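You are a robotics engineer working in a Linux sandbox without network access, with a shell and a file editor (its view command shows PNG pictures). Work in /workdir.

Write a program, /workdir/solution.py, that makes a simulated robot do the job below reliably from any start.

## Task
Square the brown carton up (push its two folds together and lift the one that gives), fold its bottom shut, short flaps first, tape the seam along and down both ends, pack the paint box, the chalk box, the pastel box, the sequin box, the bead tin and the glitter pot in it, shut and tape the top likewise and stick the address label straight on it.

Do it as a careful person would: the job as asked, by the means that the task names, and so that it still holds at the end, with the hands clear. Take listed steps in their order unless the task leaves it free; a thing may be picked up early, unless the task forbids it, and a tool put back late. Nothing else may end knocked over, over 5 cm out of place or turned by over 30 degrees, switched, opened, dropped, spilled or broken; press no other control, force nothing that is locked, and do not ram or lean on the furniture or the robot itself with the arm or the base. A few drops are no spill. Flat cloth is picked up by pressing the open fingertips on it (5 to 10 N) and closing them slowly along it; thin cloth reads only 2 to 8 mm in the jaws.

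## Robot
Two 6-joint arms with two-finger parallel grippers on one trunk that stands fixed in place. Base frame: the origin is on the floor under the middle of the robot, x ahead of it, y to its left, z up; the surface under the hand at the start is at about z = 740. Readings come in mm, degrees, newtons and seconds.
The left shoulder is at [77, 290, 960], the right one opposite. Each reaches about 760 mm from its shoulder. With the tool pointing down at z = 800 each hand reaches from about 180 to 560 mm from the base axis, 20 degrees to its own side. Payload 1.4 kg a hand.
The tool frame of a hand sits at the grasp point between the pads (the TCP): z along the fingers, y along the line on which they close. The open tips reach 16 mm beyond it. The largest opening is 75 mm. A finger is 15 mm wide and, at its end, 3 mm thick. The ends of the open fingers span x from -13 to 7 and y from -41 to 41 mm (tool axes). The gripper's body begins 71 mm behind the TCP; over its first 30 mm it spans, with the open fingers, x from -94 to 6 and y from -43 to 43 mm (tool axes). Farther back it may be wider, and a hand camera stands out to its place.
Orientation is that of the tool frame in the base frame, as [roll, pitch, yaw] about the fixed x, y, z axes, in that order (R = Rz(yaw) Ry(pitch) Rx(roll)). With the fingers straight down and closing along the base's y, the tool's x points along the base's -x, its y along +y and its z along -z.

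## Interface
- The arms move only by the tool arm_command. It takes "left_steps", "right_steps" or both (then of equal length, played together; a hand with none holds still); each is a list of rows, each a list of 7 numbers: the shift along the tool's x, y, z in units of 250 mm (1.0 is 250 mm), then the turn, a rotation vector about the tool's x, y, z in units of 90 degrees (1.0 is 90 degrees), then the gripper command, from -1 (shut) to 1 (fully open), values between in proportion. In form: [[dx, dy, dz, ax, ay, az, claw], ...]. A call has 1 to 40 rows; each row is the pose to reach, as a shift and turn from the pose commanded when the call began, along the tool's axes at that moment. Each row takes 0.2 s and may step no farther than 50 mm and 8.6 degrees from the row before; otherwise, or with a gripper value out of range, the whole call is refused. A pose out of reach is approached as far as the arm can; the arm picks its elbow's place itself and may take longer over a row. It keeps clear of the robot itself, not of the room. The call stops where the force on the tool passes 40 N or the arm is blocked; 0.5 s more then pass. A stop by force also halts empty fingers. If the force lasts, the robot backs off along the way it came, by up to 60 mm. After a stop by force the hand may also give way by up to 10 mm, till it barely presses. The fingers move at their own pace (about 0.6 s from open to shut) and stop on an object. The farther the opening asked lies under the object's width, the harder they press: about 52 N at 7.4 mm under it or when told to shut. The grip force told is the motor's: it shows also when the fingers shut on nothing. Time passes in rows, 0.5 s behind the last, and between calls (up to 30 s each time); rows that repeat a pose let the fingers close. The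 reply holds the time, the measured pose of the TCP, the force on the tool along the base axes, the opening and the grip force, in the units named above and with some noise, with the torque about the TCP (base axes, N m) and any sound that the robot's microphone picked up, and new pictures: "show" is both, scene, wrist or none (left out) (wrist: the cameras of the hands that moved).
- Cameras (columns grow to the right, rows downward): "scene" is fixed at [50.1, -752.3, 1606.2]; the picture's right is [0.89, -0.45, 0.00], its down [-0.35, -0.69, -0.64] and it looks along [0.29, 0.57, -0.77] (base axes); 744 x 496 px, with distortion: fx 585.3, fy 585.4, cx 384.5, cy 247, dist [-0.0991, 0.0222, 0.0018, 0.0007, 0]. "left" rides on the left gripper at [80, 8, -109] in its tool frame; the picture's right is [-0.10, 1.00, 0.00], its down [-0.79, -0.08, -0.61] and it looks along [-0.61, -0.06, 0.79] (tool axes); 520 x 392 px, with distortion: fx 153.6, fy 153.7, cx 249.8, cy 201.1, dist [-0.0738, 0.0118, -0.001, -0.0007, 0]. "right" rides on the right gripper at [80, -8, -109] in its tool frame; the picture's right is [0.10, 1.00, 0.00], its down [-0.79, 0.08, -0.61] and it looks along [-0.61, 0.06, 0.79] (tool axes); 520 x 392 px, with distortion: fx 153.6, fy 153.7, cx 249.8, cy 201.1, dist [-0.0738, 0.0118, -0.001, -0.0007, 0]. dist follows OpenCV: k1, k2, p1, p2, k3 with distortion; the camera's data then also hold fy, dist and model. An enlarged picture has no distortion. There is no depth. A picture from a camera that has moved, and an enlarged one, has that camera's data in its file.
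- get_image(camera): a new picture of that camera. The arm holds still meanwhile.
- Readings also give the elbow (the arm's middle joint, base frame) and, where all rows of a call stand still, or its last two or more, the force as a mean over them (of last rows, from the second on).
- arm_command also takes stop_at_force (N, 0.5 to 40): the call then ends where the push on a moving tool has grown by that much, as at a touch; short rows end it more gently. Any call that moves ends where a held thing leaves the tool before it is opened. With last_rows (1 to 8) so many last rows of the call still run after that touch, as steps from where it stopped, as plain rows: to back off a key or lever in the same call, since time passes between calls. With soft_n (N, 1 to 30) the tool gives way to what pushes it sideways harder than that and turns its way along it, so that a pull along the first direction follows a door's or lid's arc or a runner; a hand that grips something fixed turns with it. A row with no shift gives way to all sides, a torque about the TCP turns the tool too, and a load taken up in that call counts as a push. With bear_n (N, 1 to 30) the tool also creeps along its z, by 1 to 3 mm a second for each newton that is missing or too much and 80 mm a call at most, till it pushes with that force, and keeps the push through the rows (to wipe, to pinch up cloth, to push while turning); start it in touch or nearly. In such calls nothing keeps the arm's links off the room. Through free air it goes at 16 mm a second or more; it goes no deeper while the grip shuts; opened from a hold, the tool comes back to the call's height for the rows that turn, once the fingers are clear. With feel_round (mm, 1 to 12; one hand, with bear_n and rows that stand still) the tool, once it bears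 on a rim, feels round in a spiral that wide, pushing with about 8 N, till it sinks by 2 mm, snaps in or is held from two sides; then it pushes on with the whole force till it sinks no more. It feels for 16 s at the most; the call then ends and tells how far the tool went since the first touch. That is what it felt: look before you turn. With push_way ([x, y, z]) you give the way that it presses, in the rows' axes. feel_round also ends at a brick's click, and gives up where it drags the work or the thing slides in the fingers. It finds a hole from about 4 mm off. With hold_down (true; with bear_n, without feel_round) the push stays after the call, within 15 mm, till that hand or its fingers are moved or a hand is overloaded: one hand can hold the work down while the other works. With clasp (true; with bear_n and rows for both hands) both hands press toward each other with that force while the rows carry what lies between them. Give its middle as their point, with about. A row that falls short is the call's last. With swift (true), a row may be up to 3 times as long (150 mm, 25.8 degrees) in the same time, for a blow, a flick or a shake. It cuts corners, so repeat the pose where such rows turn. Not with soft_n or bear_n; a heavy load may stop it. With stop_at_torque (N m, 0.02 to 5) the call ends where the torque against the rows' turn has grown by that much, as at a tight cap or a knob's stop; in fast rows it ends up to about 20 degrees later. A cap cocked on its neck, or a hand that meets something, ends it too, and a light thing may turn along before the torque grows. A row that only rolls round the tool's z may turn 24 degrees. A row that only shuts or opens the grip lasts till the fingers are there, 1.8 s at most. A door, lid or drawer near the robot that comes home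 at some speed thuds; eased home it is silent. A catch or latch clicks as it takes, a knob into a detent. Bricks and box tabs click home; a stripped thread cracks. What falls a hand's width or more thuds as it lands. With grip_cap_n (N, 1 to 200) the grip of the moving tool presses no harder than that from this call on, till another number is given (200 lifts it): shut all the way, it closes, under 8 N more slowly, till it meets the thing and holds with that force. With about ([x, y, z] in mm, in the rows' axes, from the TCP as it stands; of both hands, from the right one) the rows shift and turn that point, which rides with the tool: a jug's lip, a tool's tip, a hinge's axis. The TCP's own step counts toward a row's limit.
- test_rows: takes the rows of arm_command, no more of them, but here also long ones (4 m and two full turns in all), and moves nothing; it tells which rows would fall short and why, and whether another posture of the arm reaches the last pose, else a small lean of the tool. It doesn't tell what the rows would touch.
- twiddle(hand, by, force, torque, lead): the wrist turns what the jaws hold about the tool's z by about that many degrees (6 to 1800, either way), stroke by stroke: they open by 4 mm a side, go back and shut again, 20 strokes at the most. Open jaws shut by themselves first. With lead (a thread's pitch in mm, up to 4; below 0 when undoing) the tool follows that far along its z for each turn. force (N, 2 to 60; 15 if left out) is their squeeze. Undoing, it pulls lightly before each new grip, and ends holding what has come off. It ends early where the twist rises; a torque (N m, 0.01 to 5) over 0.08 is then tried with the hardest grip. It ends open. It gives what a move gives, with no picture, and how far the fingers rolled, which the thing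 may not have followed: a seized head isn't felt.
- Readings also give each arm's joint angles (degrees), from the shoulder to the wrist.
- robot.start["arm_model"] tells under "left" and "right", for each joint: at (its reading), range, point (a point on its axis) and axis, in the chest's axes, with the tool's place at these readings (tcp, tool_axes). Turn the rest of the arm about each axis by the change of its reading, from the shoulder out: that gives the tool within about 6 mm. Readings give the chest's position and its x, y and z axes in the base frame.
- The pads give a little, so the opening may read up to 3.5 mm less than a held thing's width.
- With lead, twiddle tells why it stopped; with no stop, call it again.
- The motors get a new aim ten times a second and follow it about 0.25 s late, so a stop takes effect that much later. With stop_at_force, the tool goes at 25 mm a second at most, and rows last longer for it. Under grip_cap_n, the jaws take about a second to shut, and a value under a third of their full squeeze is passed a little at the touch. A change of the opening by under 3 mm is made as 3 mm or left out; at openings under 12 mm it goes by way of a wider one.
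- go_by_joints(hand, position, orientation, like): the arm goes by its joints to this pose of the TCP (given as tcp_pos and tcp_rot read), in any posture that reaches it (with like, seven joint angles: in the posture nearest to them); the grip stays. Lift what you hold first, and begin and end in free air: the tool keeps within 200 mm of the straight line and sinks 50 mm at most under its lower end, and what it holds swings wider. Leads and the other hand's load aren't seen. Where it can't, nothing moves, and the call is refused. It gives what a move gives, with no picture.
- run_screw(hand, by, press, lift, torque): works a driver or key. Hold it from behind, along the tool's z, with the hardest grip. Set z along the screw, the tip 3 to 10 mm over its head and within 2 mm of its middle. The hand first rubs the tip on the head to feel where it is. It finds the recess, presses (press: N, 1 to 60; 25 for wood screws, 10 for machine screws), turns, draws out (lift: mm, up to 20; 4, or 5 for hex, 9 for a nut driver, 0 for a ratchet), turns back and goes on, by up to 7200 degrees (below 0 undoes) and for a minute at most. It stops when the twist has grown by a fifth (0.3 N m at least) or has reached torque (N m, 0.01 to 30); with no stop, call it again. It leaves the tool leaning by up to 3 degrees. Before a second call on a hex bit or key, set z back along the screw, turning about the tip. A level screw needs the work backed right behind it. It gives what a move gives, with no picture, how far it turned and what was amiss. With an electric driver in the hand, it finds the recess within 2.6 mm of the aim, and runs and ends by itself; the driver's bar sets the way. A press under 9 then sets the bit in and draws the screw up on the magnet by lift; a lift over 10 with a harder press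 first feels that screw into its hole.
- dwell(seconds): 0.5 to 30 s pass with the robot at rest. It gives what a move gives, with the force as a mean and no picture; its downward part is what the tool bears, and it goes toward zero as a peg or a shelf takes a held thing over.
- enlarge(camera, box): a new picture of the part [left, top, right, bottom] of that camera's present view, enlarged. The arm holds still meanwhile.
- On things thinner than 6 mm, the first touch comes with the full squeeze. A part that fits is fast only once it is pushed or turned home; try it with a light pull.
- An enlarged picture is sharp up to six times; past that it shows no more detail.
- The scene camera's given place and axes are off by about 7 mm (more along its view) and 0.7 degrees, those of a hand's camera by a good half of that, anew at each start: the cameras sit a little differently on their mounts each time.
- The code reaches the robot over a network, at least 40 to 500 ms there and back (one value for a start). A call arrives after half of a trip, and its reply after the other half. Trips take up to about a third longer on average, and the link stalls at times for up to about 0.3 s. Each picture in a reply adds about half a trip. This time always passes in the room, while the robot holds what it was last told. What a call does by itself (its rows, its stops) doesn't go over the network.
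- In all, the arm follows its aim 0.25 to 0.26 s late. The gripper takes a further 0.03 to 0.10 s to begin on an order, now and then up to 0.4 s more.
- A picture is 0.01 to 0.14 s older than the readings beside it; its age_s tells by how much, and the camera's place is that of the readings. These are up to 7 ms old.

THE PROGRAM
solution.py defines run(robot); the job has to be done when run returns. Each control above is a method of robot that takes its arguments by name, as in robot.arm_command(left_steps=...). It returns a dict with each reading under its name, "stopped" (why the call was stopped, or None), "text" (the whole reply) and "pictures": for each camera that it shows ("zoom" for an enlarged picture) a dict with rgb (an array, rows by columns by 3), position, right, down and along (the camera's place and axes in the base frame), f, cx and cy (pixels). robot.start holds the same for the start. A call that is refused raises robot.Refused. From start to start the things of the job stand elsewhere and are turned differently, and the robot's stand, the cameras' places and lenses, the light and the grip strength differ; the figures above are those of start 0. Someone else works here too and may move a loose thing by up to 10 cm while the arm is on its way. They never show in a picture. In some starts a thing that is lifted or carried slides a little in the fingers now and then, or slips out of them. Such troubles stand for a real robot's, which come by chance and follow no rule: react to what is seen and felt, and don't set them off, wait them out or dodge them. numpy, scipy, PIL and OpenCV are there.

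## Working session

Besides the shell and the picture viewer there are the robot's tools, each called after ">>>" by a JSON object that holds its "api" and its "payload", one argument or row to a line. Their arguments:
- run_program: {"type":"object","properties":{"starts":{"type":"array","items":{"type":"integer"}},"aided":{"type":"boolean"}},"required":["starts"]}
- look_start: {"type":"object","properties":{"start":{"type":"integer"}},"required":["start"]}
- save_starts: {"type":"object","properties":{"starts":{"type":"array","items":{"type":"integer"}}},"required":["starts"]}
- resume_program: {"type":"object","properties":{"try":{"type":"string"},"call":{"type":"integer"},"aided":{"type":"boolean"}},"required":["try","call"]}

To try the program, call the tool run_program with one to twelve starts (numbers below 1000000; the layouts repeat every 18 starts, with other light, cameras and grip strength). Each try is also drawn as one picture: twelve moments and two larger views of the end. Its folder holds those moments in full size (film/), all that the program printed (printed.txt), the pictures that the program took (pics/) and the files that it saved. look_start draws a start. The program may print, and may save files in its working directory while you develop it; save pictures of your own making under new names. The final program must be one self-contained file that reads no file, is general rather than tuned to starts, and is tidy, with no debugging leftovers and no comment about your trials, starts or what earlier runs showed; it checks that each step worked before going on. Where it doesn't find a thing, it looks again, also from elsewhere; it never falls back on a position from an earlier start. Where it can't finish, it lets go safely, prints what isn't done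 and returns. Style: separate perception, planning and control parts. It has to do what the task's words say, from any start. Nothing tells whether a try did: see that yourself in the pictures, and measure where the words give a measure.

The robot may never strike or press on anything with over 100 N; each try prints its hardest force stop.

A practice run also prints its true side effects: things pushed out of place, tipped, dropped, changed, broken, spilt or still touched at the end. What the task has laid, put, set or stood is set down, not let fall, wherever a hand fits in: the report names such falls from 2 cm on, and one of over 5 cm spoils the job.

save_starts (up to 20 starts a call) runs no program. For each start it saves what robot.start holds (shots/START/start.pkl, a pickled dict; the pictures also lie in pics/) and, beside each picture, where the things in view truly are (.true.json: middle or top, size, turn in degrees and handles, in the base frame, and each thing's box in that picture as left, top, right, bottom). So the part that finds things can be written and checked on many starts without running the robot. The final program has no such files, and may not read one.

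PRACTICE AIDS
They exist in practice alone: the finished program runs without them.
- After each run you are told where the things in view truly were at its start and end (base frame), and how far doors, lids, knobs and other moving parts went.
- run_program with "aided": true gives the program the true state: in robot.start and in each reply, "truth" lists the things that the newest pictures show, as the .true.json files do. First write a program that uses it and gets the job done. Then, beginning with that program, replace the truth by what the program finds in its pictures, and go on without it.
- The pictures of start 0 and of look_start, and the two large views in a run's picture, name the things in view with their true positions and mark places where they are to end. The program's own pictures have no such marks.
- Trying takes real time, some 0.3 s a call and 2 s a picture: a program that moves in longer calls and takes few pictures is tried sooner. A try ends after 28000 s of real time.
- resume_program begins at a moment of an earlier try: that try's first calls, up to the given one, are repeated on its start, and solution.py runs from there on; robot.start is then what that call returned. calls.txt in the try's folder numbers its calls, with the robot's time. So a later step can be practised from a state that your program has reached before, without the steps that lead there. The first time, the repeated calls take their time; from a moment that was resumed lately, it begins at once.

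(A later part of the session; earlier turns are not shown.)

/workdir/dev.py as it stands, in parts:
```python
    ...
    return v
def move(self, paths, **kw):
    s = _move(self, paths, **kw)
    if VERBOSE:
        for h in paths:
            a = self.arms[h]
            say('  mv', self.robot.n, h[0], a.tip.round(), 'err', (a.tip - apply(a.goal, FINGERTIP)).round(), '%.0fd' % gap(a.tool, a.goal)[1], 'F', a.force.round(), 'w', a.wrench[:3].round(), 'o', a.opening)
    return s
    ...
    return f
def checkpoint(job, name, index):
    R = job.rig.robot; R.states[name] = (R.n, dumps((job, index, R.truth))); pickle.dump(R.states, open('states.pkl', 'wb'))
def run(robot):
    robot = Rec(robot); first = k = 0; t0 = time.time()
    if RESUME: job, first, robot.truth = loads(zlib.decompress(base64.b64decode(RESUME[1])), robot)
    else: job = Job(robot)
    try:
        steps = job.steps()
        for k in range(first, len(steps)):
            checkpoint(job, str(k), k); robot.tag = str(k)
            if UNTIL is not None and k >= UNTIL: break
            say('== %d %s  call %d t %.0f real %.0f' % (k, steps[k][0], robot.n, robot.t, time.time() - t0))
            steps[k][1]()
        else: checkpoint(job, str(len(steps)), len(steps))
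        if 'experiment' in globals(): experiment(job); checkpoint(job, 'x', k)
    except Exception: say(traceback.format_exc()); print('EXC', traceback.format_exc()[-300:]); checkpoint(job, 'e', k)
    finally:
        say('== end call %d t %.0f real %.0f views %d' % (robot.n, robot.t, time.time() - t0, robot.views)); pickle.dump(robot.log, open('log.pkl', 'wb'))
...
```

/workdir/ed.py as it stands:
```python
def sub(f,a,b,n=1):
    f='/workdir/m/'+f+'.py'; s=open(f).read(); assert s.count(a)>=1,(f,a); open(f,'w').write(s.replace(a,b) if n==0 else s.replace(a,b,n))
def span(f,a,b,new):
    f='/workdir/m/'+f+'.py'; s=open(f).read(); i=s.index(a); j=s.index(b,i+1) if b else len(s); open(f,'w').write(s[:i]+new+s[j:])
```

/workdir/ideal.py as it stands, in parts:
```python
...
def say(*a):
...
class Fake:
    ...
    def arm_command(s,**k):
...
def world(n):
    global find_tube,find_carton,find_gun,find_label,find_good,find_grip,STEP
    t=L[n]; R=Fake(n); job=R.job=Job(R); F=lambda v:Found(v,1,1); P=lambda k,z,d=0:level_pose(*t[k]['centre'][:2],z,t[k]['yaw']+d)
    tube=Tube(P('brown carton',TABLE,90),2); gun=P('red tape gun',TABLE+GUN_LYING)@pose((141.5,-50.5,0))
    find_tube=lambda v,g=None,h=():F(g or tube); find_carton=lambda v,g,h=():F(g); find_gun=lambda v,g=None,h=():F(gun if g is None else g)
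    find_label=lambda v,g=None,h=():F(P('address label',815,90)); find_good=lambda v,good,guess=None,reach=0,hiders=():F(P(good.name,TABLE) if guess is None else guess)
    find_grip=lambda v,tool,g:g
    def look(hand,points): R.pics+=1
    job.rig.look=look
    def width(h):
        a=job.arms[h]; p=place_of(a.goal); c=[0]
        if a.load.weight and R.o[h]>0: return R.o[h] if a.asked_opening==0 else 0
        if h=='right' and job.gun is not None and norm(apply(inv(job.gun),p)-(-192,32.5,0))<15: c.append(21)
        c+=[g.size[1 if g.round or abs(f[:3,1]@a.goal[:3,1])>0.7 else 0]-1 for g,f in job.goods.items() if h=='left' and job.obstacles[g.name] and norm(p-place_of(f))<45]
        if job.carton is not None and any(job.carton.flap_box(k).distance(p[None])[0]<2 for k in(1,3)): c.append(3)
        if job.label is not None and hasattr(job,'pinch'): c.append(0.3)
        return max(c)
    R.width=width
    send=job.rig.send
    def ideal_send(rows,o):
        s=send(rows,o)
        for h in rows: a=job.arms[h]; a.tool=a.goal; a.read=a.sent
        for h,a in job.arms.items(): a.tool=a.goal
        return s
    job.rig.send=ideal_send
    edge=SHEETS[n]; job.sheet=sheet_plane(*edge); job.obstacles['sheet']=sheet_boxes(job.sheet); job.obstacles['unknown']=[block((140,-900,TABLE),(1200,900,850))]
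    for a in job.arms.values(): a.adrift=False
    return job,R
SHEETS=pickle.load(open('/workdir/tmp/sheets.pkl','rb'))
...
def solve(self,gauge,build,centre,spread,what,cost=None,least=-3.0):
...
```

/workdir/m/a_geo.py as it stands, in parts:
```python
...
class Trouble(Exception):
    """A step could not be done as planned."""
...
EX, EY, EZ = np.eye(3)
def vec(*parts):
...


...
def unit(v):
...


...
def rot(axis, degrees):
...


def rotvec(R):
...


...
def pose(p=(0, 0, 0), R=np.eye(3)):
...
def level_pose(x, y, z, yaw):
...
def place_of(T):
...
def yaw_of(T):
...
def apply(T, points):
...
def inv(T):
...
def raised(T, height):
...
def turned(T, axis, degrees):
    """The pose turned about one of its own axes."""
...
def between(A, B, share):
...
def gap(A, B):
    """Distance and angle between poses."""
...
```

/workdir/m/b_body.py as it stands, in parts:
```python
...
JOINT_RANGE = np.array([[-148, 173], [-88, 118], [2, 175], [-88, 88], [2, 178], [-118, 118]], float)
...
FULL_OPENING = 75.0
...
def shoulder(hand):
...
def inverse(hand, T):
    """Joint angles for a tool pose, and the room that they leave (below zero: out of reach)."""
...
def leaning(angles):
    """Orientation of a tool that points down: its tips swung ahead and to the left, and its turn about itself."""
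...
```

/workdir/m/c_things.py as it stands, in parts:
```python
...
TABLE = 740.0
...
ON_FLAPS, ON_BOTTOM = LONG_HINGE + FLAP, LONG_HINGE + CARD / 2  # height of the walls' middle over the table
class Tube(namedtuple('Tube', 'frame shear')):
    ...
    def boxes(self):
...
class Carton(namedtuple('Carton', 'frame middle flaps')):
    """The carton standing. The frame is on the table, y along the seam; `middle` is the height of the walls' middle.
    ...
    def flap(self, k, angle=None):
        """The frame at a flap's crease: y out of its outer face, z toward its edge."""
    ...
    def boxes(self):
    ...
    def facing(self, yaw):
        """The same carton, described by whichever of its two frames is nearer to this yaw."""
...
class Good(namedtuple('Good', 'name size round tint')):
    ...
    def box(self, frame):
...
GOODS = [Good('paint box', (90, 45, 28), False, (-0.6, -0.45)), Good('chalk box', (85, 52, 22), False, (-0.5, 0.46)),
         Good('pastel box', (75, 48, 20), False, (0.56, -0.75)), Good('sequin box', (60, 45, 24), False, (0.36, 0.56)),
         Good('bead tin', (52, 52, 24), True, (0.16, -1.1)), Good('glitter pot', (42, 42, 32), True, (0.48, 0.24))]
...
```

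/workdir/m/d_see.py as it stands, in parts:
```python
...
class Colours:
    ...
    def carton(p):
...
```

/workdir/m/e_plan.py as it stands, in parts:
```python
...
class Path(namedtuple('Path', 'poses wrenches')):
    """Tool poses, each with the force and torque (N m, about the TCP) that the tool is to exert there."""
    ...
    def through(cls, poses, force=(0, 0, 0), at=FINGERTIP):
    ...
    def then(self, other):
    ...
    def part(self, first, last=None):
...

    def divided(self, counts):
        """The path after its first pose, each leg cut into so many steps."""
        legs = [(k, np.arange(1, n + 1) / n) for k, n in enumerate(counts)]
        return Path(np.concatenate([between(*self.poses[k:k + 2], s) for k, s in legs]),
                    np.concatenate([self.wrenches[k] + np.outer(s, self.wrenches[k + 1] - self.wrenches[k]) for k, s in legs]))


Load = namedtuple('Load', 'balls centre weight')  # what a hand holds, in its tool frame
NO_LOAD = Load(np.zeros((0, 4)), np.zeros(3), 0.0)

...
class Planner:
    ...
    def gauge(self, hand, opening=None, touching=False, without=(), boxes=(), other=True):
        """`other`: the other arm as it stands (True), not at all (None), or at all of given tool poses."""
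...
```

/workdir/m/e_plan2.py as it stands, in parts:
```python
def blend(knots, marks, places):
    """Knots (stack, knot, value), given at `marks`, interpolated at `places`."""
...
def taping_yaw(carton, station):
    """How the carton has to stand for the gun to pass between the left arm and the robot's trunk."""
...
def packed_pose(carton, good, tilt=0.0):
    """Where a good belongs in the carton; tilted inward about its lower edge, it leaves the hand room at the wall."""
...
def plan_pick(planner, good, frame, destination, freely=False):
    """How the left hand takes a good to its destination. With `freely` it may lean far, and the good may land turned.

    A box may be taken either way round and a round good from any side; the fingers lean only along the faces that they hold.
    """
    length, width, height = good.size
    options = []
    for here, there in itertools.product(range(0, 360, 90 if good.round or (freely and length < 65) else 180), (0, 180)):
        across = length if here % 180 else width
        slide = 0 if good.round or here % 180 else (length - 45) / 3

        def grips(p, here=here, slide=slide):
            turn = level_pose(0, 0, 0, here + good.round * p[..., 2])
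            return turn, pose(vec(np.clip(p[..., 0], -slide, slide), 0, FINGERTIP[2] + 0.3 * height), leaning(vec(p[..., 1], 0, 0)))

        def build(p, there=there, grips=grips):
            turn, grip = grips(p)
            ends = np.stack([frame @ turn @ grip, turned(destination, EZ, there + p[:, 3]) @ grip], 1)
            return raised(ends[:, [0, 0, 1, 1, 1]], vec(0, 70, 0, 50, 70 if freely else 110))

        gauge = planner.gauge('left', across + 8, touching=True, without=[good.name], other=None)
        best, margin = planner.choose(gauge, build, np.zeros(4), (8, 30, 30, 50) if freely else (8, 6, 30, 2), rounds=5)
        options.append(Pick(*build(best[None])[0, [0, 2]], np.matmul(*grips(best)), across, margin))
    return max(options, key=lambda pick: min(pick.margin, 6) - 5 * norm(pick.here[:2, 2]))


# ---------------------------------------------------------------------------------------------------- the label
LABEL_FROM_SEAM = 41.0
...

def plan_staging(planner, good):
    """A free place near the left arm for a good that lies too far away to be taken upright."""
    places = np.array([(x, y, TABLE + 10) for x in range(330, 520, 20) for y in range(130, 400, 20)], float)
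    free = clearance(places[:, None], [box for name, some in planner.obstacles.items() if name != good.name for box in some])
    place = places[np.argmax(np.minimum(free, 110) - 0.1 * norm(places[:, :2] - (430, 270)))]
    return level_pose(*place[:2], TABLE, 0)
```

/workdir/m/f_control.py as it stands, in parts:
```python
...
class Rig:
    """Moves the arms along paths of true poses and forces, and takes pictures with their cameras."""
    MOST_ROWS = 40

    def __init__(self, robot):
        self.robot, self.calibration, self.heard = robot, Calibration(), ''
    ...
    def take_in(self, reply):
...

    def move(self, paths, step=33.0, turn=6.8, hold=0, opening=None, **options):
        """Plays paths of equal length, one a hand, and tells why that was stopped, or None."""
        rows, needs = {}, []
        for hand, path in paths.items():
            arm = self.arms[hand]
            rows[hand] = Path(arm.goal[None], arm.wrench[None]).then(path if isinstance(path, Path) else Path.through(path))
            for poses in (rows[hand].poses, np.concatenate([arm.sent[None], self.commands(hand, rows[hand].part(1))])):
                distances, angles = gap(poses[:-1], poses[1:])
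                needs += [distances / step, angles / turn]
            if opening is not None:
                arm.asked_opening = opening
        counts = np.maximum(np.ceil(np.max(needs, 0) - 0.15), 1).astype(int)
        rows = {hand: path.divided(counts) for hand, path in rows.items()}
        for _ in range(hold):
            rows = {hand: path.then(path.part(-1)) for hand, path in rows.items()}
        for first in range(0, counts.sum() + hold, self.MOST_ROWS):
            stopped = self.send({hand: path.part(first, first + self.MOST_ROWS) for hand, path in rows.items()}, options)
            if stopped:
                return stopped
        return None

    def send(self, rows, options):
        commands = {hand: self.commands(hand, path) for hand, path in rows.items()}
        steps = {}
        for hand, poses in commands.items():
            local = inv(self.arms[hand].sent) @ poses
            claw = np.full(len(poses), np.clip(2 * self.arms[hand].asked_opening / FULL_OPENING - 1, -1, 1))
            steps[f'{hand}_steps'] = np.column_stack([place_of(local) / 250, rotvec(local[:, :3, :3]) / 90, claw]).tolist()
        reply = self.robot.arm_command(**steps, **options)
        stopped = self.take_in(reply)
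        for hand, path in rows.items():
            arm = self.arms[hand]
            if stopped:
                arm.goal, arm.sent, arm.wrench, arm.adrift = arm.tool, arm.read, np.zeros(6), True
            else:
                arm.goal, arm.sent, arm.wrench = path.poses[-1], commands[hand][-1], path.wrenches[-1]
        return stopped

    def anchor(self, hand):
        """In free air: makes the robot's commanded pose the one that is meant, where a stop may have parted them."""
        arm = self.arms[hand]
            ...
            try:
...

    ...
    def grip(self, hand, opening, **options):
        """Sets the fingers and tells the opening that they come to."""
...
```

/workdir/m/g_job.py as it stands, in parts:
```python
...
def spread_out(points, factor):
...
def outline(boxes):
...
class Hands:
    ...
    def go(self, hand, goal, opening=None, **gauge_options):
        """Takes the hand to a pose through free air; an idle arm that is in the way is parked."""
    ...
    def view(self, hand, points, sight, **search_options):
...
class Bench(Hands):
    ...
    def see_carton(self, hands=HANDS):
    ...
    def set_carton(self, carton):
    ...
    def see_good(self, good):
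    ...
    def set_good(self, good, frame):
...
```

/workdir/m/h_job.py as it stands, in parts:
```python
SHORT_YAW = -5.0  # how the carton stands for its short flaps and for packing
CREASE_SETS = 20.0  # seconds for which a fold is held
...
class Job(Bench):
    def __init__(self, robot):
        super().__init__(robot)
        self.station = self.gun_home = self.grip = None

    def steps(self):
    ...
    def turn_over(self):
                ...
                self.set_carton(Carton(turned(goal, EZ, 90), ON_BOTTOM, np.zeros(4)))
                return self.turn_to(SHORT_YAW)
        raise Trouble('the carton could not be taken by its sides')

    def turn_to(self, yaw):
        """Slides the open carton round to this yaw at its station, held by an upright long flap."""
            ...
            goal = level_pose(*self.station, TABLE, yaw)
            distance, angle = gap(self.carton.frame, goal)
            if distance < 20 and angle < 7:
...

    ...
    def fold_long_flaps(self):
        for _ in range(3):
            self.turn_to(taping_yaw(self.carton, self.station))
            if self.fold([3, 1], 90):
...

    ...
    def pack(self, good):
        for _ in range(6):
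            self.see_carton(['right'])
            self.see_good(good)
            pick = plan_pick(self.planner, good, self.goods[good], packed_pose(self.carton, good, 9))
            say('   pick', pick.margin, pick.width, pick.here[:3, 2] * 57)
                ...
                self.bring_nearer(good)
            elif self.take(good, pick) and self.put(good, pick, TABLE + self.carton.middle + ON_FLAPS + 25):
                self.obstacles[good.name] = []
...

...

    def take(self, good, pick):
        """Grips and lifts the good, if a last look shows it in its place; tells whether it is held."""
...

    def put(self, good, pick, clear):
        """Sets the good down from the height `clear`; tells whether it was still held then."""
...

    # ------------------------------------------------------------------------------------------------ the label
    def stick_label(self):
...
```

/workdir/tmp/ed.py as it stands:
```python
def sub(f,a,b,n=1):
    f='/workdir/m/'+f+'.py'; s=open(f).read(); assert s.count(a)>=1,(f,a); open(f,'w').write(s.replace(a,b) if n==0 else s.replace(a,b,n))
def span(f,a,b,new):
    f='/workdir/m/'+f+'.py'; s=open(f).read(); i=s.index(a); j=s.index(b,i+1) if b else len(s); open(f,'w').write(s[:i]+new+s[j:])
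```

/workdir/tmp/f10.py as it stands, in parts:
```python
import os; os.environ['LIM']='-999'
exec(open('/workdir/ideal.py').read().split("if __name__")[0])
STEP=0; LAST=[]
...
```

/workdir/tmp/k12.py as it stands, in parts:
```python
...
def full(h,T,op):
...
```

```bash
cd /workdir && cat > tmp/f11.py <<'E'
from t import *
for x,y in ((391,-100),(425,-110),(340,-100),(425,-50),(370,-50)):
  o=[]
  for yaw in (-20,-5,25):
    c=Carton(level_pose(x,y,740,yaw),ON_BOTTOM,np.zeros(4)); m=[]
    for g in (GOODS[0],GOODS[1],GOODS[4],GOODS[5]):
        best=[]
        for th in (0,180):
            T=turned(packed_pose(c,g,9),EZ,th)@pose((0,0,16+0.3*g.size[2]),leaning((0,0,0)))
            q,room=inverse('left',T); best.append((room-4,np.minimum(q-JOINT_RANGE[:,0],JOINT_RANGE[:,1]-q).argmin()+1,q[2]))
        m.append('%3.0f:j%d,%3.0f'%max(best))
    o.append(' '.join(m))
  print(x,y,' | '.join(o))
E
./py tmp/f11.py
```

```text
391 -100  -1:j6, 59  -2:j6, 54  -1:j6, 55  -2:j6, 48 | -11:j3, 14 -14:j4, 14 -14:j4, 14 -17:j4, 14 | -17:j4, 14 -18:j4, 14 -20:j4, 14 -21:j4, 14
425 -110  -0:j6, 34  -5:j4, 17  -3:j6, 24 -11:j4, 14 | -15:j6, 44 -16:j6, 37 -15:j6, 37 -16:j6, 25 | -31:j4, 14 -33:j4, 14 -35:j4, 14 -36:j4, 14
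340 -100   6:j4, 48   3:j4, 42   3:j4, 42  -1:j4, 33 |   2:j4, 40  -0:j4, 34  -1:j4, 32  -6:j4, 19 |  -3:j4, 26  -3:j4, 22  -6:j4, 14  -6:j4, 14
425 -50   5:j6, 64   5:j6, 59   5:j6, 60   5:j6, 54 |  -3:j4, 26  -6:j4, 14  -6:j4, 14 -10:j4, 14 |  -9:j4, 14 -11:j4, 14 -13:j4, 14 -14:j4, 14
370 -50  17:j4, 63  14:j4, 59  14:j4, 59   9:j4, 54 |  13:j4, 58  10:j4, 54  10:j4, 54   7:j4, 48 |   7:j4, 49   6:j4, 48   4:j4, 43   3:j4, 42
```

```bash
cd /workdir && ./py - <<'E'
from ed import *
sub('e_plan2',"return raised(ends[:, [0, 0, 1, 1, 1]], vec(0, 70, 0, 50, 70 if freely else 110))","return raised(ends[:, [0, 0, 1, 1]], vec(0, 70, 0, 60 if freely else 35))")
sub('e_plan2','''# ---------------------------------------------------------------------------------------------------- the label''','''def plan_way_in(planner, pick, carton):
    """Poses from over the upright flaps down to just over the good's place; high up, the hand has to lean outward."""
    heights = np.linspace(TABLE + carton.middle + ON_FLAPS + 22 - (pick.there @ inv(pick.grip))[2, 3], 30, 7)
    outward = unit(place_of(pick.there)[:2] - shoulder('left')[:2])

    def build(p):
        knots = np.concatenate([np.zeros((len(p), 1, 4)), p.reshape(-1, 2, 4)], 1)
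        k = blend(knots, heights[[-1, 3, 0]], heights)
        return pose(place_of(pick.there) + vec(k[..., 0], k[..., 1], heights), rot(EY, -k[..., 2]) @ rot(EX, k[..., 3]) @ pick.there[:3, :3])

    centre = np.r_[0, 0, 6 * outward, 0, 0, 18 * outward]
    return planner.solve(planner.gauge('left', pick.width + 7, other=None), build, centre, (10, 10, 6, 6, 20, 20, 12, 12), 'reach into the carton', least=-10)[1]


# ---------------------------------------------------------------------------------------------------- the label''')
sub('e_plan2','''def plan_staging''','''def packing_place(station, sheet):
    """The station, or a place nearer to the robot, where the left hand reaches upright into the carton."""
    x, y, _ = shoulder('left')
    return vec(np.clip(x + np.sqrt(485 ** 2 - (y - station[1]) ** 2), sheet[0, 3] - 330, station[0]), station[1])


def plan_staging''')
span('h_job',"            elif self.take(good, pick) and self.put(","    def take(self","""            elif self.take(good, pick) and self.put(pick, plan_way_in(self.planner, pick, self.carton)):
                self.obstacles[good.name] = [good.box(packed_pose(self.carton, good))]
                return
        raise Trouble(f'the {good.name} could not be packed')

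    def bring_nearer(self, good):
        pick = plan_pick(self.planner, good, self.goods[good], plan_staging(self.planner, good), True)
        say('   stage', pick.margin, pick.width, pick.here[:3, 2] * 57)
        if pick.margin < -6:
            raise Trouble(f'the {good.name} lies out of reach')
        if self.take(good, pick) and self.put(pick, raised(pick.there, vec(60, 30))):
            self.set_good(good, pick.there @ inv(pick.grip))

""")
span('h_job',"    def put(self","    # ------------------------------------------------------------------------------------------------ the label",'''    def put(self, pick, way):
        """Takes the good down this way and sets it down; tells whether it was still held then."""
        arm = self.arms['left']
        self.go('left', way[0])
        held = arm.opening > pick.width - 6
        if held:
            self.move({'left': np.concatenate([way[1:], [raised(pick.there, 12)]])}, step=12, turn=3, hold=1)
            self.move({'left': raised(pick.there, -2)}, step=4, hold=2)
            held = arm.opening > pick.width - 6
            arm.load = NO_LOAD
            self.rig.grip('left', pick.width + 7)
            self.move({'left': way[::-1]}, step=12, turn=4)
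        arm.load = NO_LOAD
        self.rig.grip('left', 0)
        return held

''')
sub('e_plan2',"gauge = planner.gauge('left', across + 8, touching=True, without=[good.name], other=None)","gauge = planner.gauge('left', across + 8, touching=True, without=[good.name, 'packed'], other=None)")
sub('h_job',"self.obstacles[good.name] = [good.box(packed_pose(self.carton, good))]","self.packed.append(good)")
sub('h_job',"            self.see_good(good)\n","            self.obstacles['packed'] = [other.box(packed_pose(self.carton, other)) for other in self.packed]\n            self.see_good(good)\n")
sub('h_job',"self.station = self.gun_home = self.grip = None","self.station = self.gun_home = self.grip = None\n        self.packed = []")
sub('h_job',"SHORT_YAW = -5.0  # how the carton stands for its short flaps and for packing","SHORT_YAW, PACKING_YAW = -5.0, -27.0  # how the carton stands for its short bottom flaps, and for packing and its short top flaps")
span('h_job',"    def turn_to(self, yaw):","            distance, angle",'''    def open_place(self):
        """Where the carton belongs until its short flaps are folded."""
        if self.carton.middle == ON_FLAPS:
            return level_pose(*self.station, TABLE, SHORT_YAW)
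        return level_pose(*packing_place(self.station, self.sheet), TABLE, PACKING_YAW)

    def turn_to(self, goal):
        """Slides the open carton to this frame, held by an upright long flap."""
        for _ in range(4):
            self.see_carton()
            self.set_carton(self.carton.facing(yaw_of(goal)))
''')
sub('h_job',"return self.turn_to(SHORT_YAW)","return self.turn_to(self.open_place())")
sub('h_job',"self.turn_to(SHORT_YAW)","self.turn_to(self.open_place())")
sub('h_job',"self.turn_to(taping_yaw(self.carton, self.station))","self.obstacles['packed'] = []\n            self.turn_to(level_pose(*self.station, TABLE, taping_yaw(self.carton, self.station)))")
span('f_control',"    def move(self, paths","    def anchor",'''    def move(self, paths, step=33.0, turn=6.8, hold=0, opening=None, **options):
        """Plays paths of equal length, one a hand, and tells why that was stopped, or None."""
        def counts(paths, step, turn):
            gaps = [gap(path.poses[:-1], path.poses[1:]) for path in paths]
            return np.ceil(np.max([np.maximum(distances / step, angles / turn) for distances, angles in gaps], 0) + 1e-6).astype(int)

        def asked(hand):
            return Path.through(np.concatenate([self.arms[hand].sent[None], self.commands(hand, rows[hand].part(1))]))

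        rows = {}
        for hand, path in paths.items():
            arm = self.arms[hand]
            rows[hand] = Path(arm.goal[None], arm.wrench[None]).then(path if isinstance(path, Path) else Path.through(path))
            if opening is not None:
                arm.asked_opening = opening
        cuts = counts([*rows.values(), *map(asked, rows)], 1.1 * step, 1.1 * turn)
        rows = {hand: path.divided(cuts) for hand, path in rows.items()}
        commands = {hand: asked(hand) for hand in rows}
        cuts = counts(commands.values(), self.LONGEST_STEP, self.WIDEST_TURN)
        order = np.r_[1:cuts.sum() + 1, [cuts.sum()] * hold].astype(int)
        rows, commands = ({hand: path.divided(cuts) for hand, path in some.items()} for some in (rows, commands))
        for first in range(0, len(order), self.MOST_ROWS):
            some = order[first:first + self.MOST_ROWS]
            stopped = self.send({hand: path.poses[some] for hand, path in commands.items()}, options)
            for hand, path in rows.items():
                arm = self.arms[hand]
                if stopped:
                    arm.goal, arm.sent, arm.wrench, arm.adrift = arm.tool, arm.read, np.zeros(6), True
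                else:
                    arm.goal, arm.sent, arm.wrench = path.poses[some[-1]], commands[hand].poses[some[-1]], path.wrenches[some[-1]]
            if stopped:
                return stopped
        return None

    def send(self, commands, options):
        steps = {}
        for hand, poses in commands.items():
            local = inv(self.arms[hand].sent) @ poses
            claw = np.full(len(poses), np.clip(2 * self.arms[hand].asked_opening / FULL_OPENING - 1, -1, 1))
            steps[f'{hand}_steps'] = np.column_stack([place_of(local) / 250, rotvec(local[:, :3, :3]) / 90, claw]).tolist()
        return self.take_in(self.robot.arm_command(**steps, **options))

''')
sub('f_control',"    MOST_ROWS = 40","    MOST_ROWS, LONGEST_STEP, WIDEST_TURN = 40, 48.0, 8.3")
span('e_plan',"    def divided(self","Load = namedtuple",'''    def divided(self, counts):
        """The same path with each leg cut into so many steps."""
        legs = [(k, np.arange(1, n + 1) / n) for k, n in enumerate(counts)]
        poses = [between(*self.poses[k:k + 2], share) for k, share in legs]
        wrenches = [self.wrenches[k] + np.outer(share, self.wrenches[k + 1] - self.wrenches[k]) for k, share in legs]
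        return self.part(0, 1).then(Path(np.concatenate(poses), np.concatenate(wrenches)))


''')
E
python3 - <<'E'
s=open('/workdir/ideal.py').read()
a=s.index('    send=job.rig.send'); b=s.index('    edge=SHEETS')
s=s[:a]+'''    mv=job.rig.move
    def ideal_move(paths,**o):
        s=mv(paths,**o)
        for h in paths: a=job.arms[h]; a.read=a.sent
        for h,a in job.arms.items(): a.tool=a.goal
        return s
    job.rig.move=ideal_move
'''+s[b:]
open('/workdir/ideal.py','w').write(s)
s=open('/workdir/dev.py').read()
s=s.replace("    else: job = Job(robot)\n","    else: job = Job(robot)\n    for _k, _v in vars(Job.__new__(Job) if 0 else FRESH).items(): vars(job).setdefault(_k, _v)\n").replace("def checkpoint","class FRESH: pass\nFRESH = FRESH(); FRESH.packed = []\ndef checkpoint")
open('/workdir/dev.py','w').write(s)
E
LIM=-3 ./id 0,4,1,2 5,6,7,3,8 17 | grep -v "^layout\|push the\|pick -[0-3]\."
```

```text
12    pick -14.988077638308384 52 [  0.7 -13.5 -55.4]
12    stage 10.025957382113587 52 [ 14.4 -36.1 -41.7]
    16 l press on the carton room 25@0 free -8@1 [-129.   50.  -27.] 
  station [ 391.1 -100. ] calls 362 rows 3605 pics 81 110s
11    pick -30.56962507241036 45 [  4.4  -5.4 -56.6]
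11    stage 12.483694823974187 45 [ 18.3 -22.6 -49.1]
13    pick -19.75632984856631 42 [ 10.5   6.6 -55.6]
13    stage 14.007281840023573 42 [ 39.6  -5.8 -40.6]
  station [425. -90.] calls 382 rows 3823 pics 86 103s
11    pick -34.41872715839597 45 [  6.6   1.5 -56.6]
11    stage 6.093405235177155 45 [ 34.5   8.  -44.7]
  station [ 425. -120.] calls 371 rows 3725 pics 83 111s
12    pick -10.003058686871508 52 [  8.6  -9.2 -55.6]
12    stage 13.382409979209026 52 [ 32.1  15.7 -44.4]
  station [425. -50.] calls 369 rows 3744 pics 83 106s
12    pick -10.431486858289595 52 [  5.6  11.7 -55.5]
12    stage 6.484063997599717 52 [ 28.2  14.8 -47.3]
    16 l press on the carton room 33@0 free -7@1 [-122.   49.  -27.] 
  station [419.4 -40. ] calls 370 rows 3732 pics 83 110s
    16 l press on the carton room 32@0 free -5@1 [-125.   49.  -25.] 
  station [425. -40.] calls 358 rows 3661 pics 80 94s
11    pick -79.92231161087835 45 [  0.2   4.3 -56.8]
11    stage -4.369764155797978 60 [ 40.1  -2.1 -40.4]
  station [425. -50.] calls 370 rows 3746 pics 83 107s
13    pick -23.152601260727018 42 [  8.6   9.3 -55.6]
13    stage 9.216024279640834 42 [ 37.9  15.8 -39.5]
    16 l press on the carton room 32@0 free -5@1 [-126.   48.  -27.] 
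  station [425. -40.] calls 370 rows 3753 pics 83 107s
11    pick -30.366240329622496 45 [ 17.2  -6.6 -53.9]
11    stage 11.80468824845312 45 [ 36.1 -13.8 -41.9]
12    pick -5.707659193204161 52 [  5.2  11.4 -55.6]
    16 l press on the carton room 32@0 free -5@1 [-126.   48.  -27.] 
  station [425. -40.] calls 371 rows 3779 pics 83 107s
```

```bash
cd /workdir && ./py - <<'E'
from ed import *
sub('h_job',"            self.see_carton(['right'])\n","            self.turn_to(self.open_place())\n")
E
cat > exp/snap2.py <<'E'
def experiment(job):
    c = job.carton
    cv2.imwrite('snap9a.png', job.view('left', spread_out(outline(c.boxes()), 0.8), (-40, 80, 330, 0)).rgb[:, :, ::-1])
    say({g.name: (apply(inv(c.frame), job.rig.robot.fresh[g.name]['centre']).round(), job.rig.robot.fresh[g.name].get('tilt')) for g in GOODS if g.name in job.rig.robot.fresh})
E
R=61:8 U=14 ./mk exp/snap2.py
```

```text
resume 061_start4 356
22:25:23
```

>>> {"api": "resume_program", "payload": {
  "try": "061_start4",
  "call": 356,
  "aided": true
}}

```text
start 4: the program ran to its end; ended at 769 s after 8 calls; force stops 0; side effects: order carton back top is still touched; picture: runs/062_start4/film.png
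truly, at the start (base frame, mm): brown carton middle [441.0, -61.0, 742.0], turned -110.0 degrees; paint box middle [465.0, 187.0, 754.0], turned 158.0 degrees; brown carton inside top [400.0, -45.0, 828.0], turned -110.0 degrees; chalk box middle [345.0, 187.0, 751.0], turned -102.0 degrees; pastel box middle [447.0, 299.0, 750.0], turned -51.0 degrees; sequin box middle [589.0, 113.0, 752.0], turned 129.0 degrees; bead tin middle [569.0, 216.0, 752.0], turned -116.0 degrees; glitter pot middle [677.0, 190.0, 756.0], turned 167.0 degrees; address label middle [681.0, -525.0, 815.0], turned -95.0 degrees; wooden gift tray middle [350.0, 480.0, 755.0], turned -90.0 degrees; round tape measure middle [394.0, 658.0, 752.0], turned 90.0 degrees; brown carton back bottom flap middle [294.0, -187.0, 752.0], turned to 0.0 degrees (shut 90.0, open 0.0); ribbon roll middle [220.0, 658.0, 753.0], turned 90.0 degrees; needle case middle [451.0, 658.0, 763.0], turned 90.0 degrees; brown carton right bottom flap middle [285.0, -221.0, 745.0], turned to -0.0 degrees (shut 90.0, open 0.0); brown carton back wall middle [382.0, -220.0, 752.0], turned to 178.0 degrees (shut 90.0, open 0.0)
truly, at the end (base frame, mm): brown carton middle [484.0, -76.0, 792.0], turned -106.0 degrees; paint box middle [465.0, 187.0, 754.0], turned 158.0 degrees; brown carton inside top [400.0, -52.0, 748.0], turned -106.0 degrees; chalk box middle [345.0, 187.0, 751.0], turned -102.0 degrees; pastel box middle [447.0, 299.0, 750.0], turned -51.0 degrees; sequin box middle [589.0, 113.0, 752.0], turned 129.0 degrees; glitter pot middle [677.0, 190.0, 756.0], turned 167.0 degrees; address label middle [681.0, -525.0, 815.0], turned -95.0 degrees; brown carton back top flap middle [317.0, -25.0, 886.0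], turned to 0.0 degrees (shut 90.0, open 0.0); brown carton back wall middle [317.0, -25.0, 792.0], turned to 89.2 degrees (shut 90.0, open 0.0); brown carton right top flap middle [367.0, -167.0, 882.0], turned to -0.0 degrees (shut 90.0, open 0.0); brown carton left top flap middle [434.0, 67.0, 882.0], turned to -0.0 degrees (shut 90.0, open 0.0); brown carton front top flap middle [483.0, -76.0, 886.0], turned to 0.7 degrees (shut 90.0, open 0.0); brown carton back bottom flap middle [359.0, -37.0, 742.0], turned to 90.0 degrees (shut 90.0, open 0.0); brown carton right wall middle [367.0, -167.0, 792.0], turned to 90.8 degrees (shut 90.0, open 0.0); brown carton left wall middle [434.0, 67.0, 792.0], turned to 90.8 degrees (shut 90.0, open 0.0)
truly, parts that move: brown carton back bottom flap turns from 90 (shut) to 0 (open) degrees: 0 at the start, 0 to 90.2 on the way, 90 at the end; brown carton right bottom flap turns from 90 (shut) to 0 (open) degrees: -0 at the start, -0 to 95.2 on the way, 92 at the end; brown carton back wall turns from 90 (shut) to 0 (open) degrees: 178 at the start, 89.2 to 178 on the way, 89.2 at the end; brown carton right wall turns from 90 (shut) to 0 (open) degrees: 90.8 at the start, 90.8 to 90.8 on the way, 90.8 at the end; brown carton front bottom flap turns from 90 (shut) to 0 (open) degrees: 90.5 at the start, 90.4 to 90.5 on the way, 90.4 at the end; brown carton left bottom flap turns from 90 (shut) to 0 (open) degrees: 95.5 at the start, 91.6 to 95.5 on the way, 91.6 at the end; brown carton left wall turns from 90 (shut) to 0 (open) degrees: 90.8 at the start, 90.8 to 90.8 on the way, 90.8 at the end; brown carton right top flap turns from 90 (shut) to 0 (open) degrees: -0 at the start, -0 to -0 on the way, -0 at the end
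EXC lution.py", line 1897, in turn_to
    self.move({hand: poses[2:-1]}, step=12, turn=3, hold=2)
    ~~~~~~~~~^^^^^^^^^^^^^^^^^^^^^^^^^^^^^^^^^^^^^^^^^^^^^^
  File "solution.py", line 1588, in move
    raise Trouble(f'a move was stopped: {stopped}')
<run_path>.Trouble: a move was stopped: out of reach
```

```bash
cd /workdir && N=100 W=110 ./L | grep -v "^ fit"; tail -2 $(ls -d runs/*|tail -1)/dev.txt | cut -c1-500; ./show 1 1
```

```text
runs/062_start4
== 8 pack the paint box call 356 t 752 real 0
 SEE 360 carton [404.1 -46.8 -4.2] [0 0 0 0] | front [492.0, -56.0, 792.0] yaw -94.0 tilt 90 mid [406 -47.5 79
 ! 364 arm_command right hand out of reach, approached as far as the arm can: row 8 (row 8: the arm would meet
Traceback (most recent call last):
 File "solution.py", line 2239, in run
 steps[k][1]()
 ~~~~~~~~~~~^^
 File "solution.py", line 1776, in <lambda>
 + [(f'pack the {good.name}', lambda good=good: self.pack(good)) for good in GOODS]
 ~~~~~~~~~^^^^^^
 File "solution.py", line 2083, in pack
 self.turn_to(self.open_place())
 ~~~~~~~~~~~~^^^^^^^^^^^^^^^^^^^
 File "solution.py", line 1897, in turn_to
 self.move({hand: poses[2:-1]}, step=12, turn=3, hold=2)
 ~~~~~~~~~^^^^^^^^^^^^^^^^^^^^^^^^^^^^^^^^^^^^^^^^^^^^^^
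 File "solution.py", line 1588, in move
 raise Trouble(f'a move was stopped: {stopped}')
<run_path>.Trouble: a move was stopped: out of reach

== end call 364 t 769 real 22 views 2

== end call 364 t 769 real 22 views 2Traceback (most recent call last):
  File "<stdin>", line 6, in <module>
  File "/workdir/t.py", line 8, in sheet_
    H=max(i.shape[0] for i in ims); W=max(i.shape[1] for i in ims); rows=-(-len(ims)//cols); o=np.zeros((rows*H,cols*W,3),np.uint8)
ValueError: max() iterable argument is empty
```

```bash
cd /workdir; wc -l m/*.py; cat runs/062_start4/dev.txt | tail -20 | cut -c1-600; cat mk; cat dev.py
```

```text
   165 m/a_geo.py
   155 m/b_body.py
   137 m/c_things.py
   480 m/d_see.py
   173 m/e_plan.py
   287 m/e_plan2.py
   161 m/f_control.py
   199 m/g_job.py
   384 m/h_job.py
  2141 total
  SEE 360 carton [404.1 -46.8  -4.2] [0. 0. 0. 0.] | front [492.0, -56.0, 792.0] yaw -94.0 tilt 90 mid [406.  -47.5 792. ] yaw -4.2 bt:1 ft:1 lb:92 lt:-0 lw:91 rb:92 rt:-0
  ! 364 arm_command right hand out of reach, approached as far as the arm can: row 8 (row 8: the arm would meet the other arm; short by 4.0 mm and 3.0 degrees)
Traceback (most recent call last):
  File "solution.py", line 2239, in run
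    steps[k][1]()
    ~~~~~~~~~~~^^
  File "solution.py", line 1776, in <lambda>
    + [(f'pack the {good.name}', lambda good=good: self.pack(good)) for good in GOODS]
                                                   ~~~~~~~~~^^^^^^
  File "solution.py", line 2083, in pack
    self.turn_to(self.open_place())
    ~~~~~~~~~~~~^^^^^^^^^^^^^^^^^^^
  File "solution.py", line 1897, in turn_to
    self.move({hand: poses[2:-1]}, step=12, turn=3, hold=2)
    ~~~~~~~~~^^^^^^^^^^^^^^^^^^^^^^^^^^^^^^^^^^^^^^^^^^^^^^
  File "solution.py", line 1588, in move
    raise Trouble(f'a move was stopped: {stopped}')
<run_path>.Trouble: a move was stopped: out of reach

== end call 364 t 769 real 22 views 2
#!/bin/bash
# ./mk [extra.py ...]   env: R=run:state  U=until  VB=1
cd /workdir; cat m/*.py dev.py "$@" > solution.py
[ -n "$U" ] && echo "UNTIL = $U" >> solution.py
[ -n "$VB" ] && echo "VERBOSE = True" >> solution.py
[ -n "$R" ] && python3 - "$R" <<'P'
import sys,pickle,zlib,base64,glob
t,k=sys.argv[1].split(':'); t,s=(t+'.*').split('.')[:2]; d=glob.glob(f'/workdir/runs/{int(t):03d}_start{s}')[0]
n,b=pickle.load(open(d+'/states.pkl','rb'))[k]
open('/workdir/solution.py','a').write('\nRESUME=(%d,%r)\n'%(n,base64.b64encode(zlib.compress(b)).decode()))
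print('resume',d.split('/')[-1],n)
P
python3 -m py_compile solution.py; [ -n "$D" ] && { python3 dry2.py $D 2>&1 | cut -c1-200 | tail -${N:-12}; }; date +%T


# ---------------------------------------------------------------- development only
import pickle, io, traceback, base64, zlib, time, os
np.set_printoptions(precision=1, suppress=True, linewidth=170)
_logf = open('dev.txt', 'w')
def say(*a): print(*a, file=_logf, flush=True)
RESUME = None; UNTIL = None; VERBOSE = False; KEEP = True
class _P(pickle.Pickler):
    def persistent_id(self, o):
        if isinstance(o, Rec): return '#robot'
        if isinstance(o, type) and globals().get(o.__name__) is o and o.__module__ == Trouble.__module__: return o.__name__
def dumps(o):
    b = io.BytesIO(); _P(b).dump(o); return b.getvalue()
def loads(b, robot=None):
    u = pickle.Unpickler(io.BytesIO(b))
    class U(pickle.Unpickler):
        def persistent_load(self, n): return robot if n == '#robot' else globals()[n]
    return U(io.BytesIO(b)).load()
class Rec:
    def __init__(self, robot):
        self.robot, self.start, self.Refused = robot, robot.start, robot.Refused
        self.n = RESUME[0] if RESUME else 0; self.truth = {}; self.truth_seen = {}; self.fresh = {}; self.log = []; self.states = {}; self.t = 0; self.views = 0; self.tag = ''
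        self.note(robot.start)
    def note(self, r):
        self.t = r.get('t', self.t)
        if r.get('pictures'):
            self.fresh = {k['name']: k for k in r.get('truth') or []}; self.truth.update(self.fresh); self.truth_seen.update(self.fresh)
    def __getattr__(self, name):
        f = getattr(self.robot, name)
        def g(**kw):
            try: r = f(**kw)
            except self.Refused as e: say('  REFUSED', name, e); raise
            self.n += 1; self.note(r)
            if name not in ('enlarge', 'get_image'):
                extra = [l for l in r['text'].split('\n') if not l.startswith(('stops so far', 't:', 'left_', 'right_', 'chest', 'left joints', 'right joints', 'truth'))]
                if extra: say('  !', self.n, name, ' | '.join(extra)[:260])
            self.log.append((self.n, name, kw, {k: v for k, v in r.items() if k not in ('pictures', 'truth')}))
            return r
        return g
_look, _move = Rig.look, Rig.move
def look(self, hand, points):
    v = _look(self, hand, points); R = self.robot; R.views += 1
    if KEEP: open('v%03d.pkl' % R.n, 'wb').write(dumps(dict(view=v, truth=R.fresh, tag=R.tag, calibration=self.calibration.values, t=R.t)))
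    return v
def move(self, paths, **kw):
    s = _move(self, paths, **kw)
    if VERBOSE:
        for h in paths:
            a = self.arms[h]
            say('  mv', self.robot.n, h[0], a.tip.round(), 'err', (a.tip - apply(a.goal, FINGERTIP)).round(), '%.0fd' % gap(a.tool, a.goal)[1], 'F', a.force.round(), 'w', a.wrench[:3].round(), 'o', a.opening)
    return s
Rig.look, Rig.move = look, move
def tcarton(t):
    ab=lambda n:''.join(w[0] for w in n.split()[2:4]); o=''
    a,b=t.get('brown carton left wall'),t.get('brown carton right wall'); k=t.get('brown carton')
    if k: o+='front %s yaw %s tilt %s '%(k['centre'],k['yaw'],k.get('tilt'))
    if a and b: a,b=vec(*a['centre']),vec(*b['centre']); o+='mid %s yaw %.1f '%((a+b)/2,heading(a-b)-90)
    return o+' '.join('%s:%.0f'%(ab(n),k['now']) for n,k in sorted(t.items()) if 'carton' in n and 'now' in k and 'back wall' not in n and 'right wall' not in n)
def peek(job,cams=('scene',)):
    t={}
    for c in cams: t.update({k['name']:k for k in job.rig.robot.get_image(camera=c).get('truth') or []})
    say('   PEEK',job.rig.robot.n,tcarton(t)); return t
def snap(job,at,size=400,cam='scene'):
    R=job.rig.robot; p=R.start['pictures'].get('scene') or R.get_image(camera='scene')['pictures']['scene']; l=apply(inv(camera_pose(p)),at); u=l[:2]/l[2]*p['f']+(p['cx'],p['cy']); h=size/2*p['f']/l[2]*vec(1.5,1); u=np.clip(u,h,(744,496)-h)
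    cv2.imwrite('snap%04d.png'%R.n,R.enlarge(camera='scene',box=[int(v) for v in(*(u-h),*(u+h))])['pictures']['zoom']['rgb'][:,:,::-1])
def _wrap(name,report):
    f=getattr(Bench,name)
    def g(self,*a,**k):
        R=self.rig.robot; R.truth_seen={}; r=f(self,*a,**k); say('  SEE',R.n,name[4:],report(self,R.truth_seen,*a)); return r
    setattr(Bench,name,g)
def _d(frame,k,turn=0): return str(np.r_[place_of(frame)[:2]-k['centre'][:2],wrap(yaw_of(frame)-k['yaw']-turn,180)]) if k else '-'
_wrap('see_tube',lambda j,t:'%s %.0f | %s'%(flat_place(j.tube.frame),j.tube.shear,tcarton(t)))
_wrap('see_carton',lambda j,t,*a:'%s %s | %s'%(flat_place(j.carton.frame),j.carton.flaps.round(),tcarton(t)))
_wrap('see_gun',lambda j,t:'%s err %s'%(flat_place(j.gun),_d(j.gun@pose((-141.5,50.5,0)),t.get('red tape gun'))))
_wrap('see_label',lambda j,t:'%s err %s'%(flat_place(j.label),_d(j.label,t.get('address label'),90)))
_wrap('see_good',lambda j,t,g:'%s %s err %s'%(g.name,flat_place(j.goods[g]),_d(j.goods[g],t.get(g.name))))
_locate=locate; SCORES=[]
def locate(*a,**k):
    f=_locate(*a,**k)
    if VERBOSE or f.agreement<0.6: say('     fit',f.value.round(),'%.2f %.2f'%f[1:])
    return f
class FRESH: pass
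FRESH = FRESH(); FRESH.packed = []
def checkpoint(job, name, index):
    R = job.rig.robot; R.states[name] = (R.n, dumps((job, index, R.truth))); pickle.dump(R.states, open('states.pkl', 'wb'))
def run(robot):
    robot = Rec(robot); first = k = 0; t0 = time.time()
    if RESUME: job, first, robot.truth = loads(zlib.decompress(base64.b64decode(RESUME[1])), robot)
    else: job = Job(robot)
    for _k, _v in vars(Job.__new__(Job) if 0 else FRESH).items(): vars(job).setdefault(_k, _v)
    try:
        steps = job.steps()
        for k in range(first, len(steps)):
            checkpoint(job, str(k), k); robot.tag = str(k)
            if UNTIL is not None and k >= UNTIL: break
            say('== %d %s  call %d t %.0f real %.0f' % (k, steps[k][0], robot.n, robot.t, time.time() - t0))
            steps[k][1]()
        else: checkpoint(job, str(len(steps)), len(steps))
        if 'experiment' in globals(): experiment(job); checkpoint(job, 'x', k)
    except Exception: say(traceback.format_exc()); print('EXC', traceback.format_exc()[-300:]); checkpoint(job, 'e', k)
    finally:
        say('== end call %d t %.0f real %.0f views %d' % (robot.n, robot.t, time.time() - t0, robot.views)); pickle.dump(robot.log, open('log.pkl', 'wb'))
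def folds(job):
    t={}
    for c in ('right','left'): t.update({k['name']:k for k in job.rig.robot.get_image(camera=c).get('truth') or []})
    o=[]
    for h,n in (('right','brown carton right wall'),('left','brown carton left wall')):
        k=t.get(n)
        if k: p=vec(*k['pivot']); p=2*vec(*k['centre'])-p if h=='right' else p; o.append('%s %s s=%.1f'%(h[0],apply(inv(job.arms[h].tool),p).round(),k['now']))
    say('    FOLDS',*o)
```

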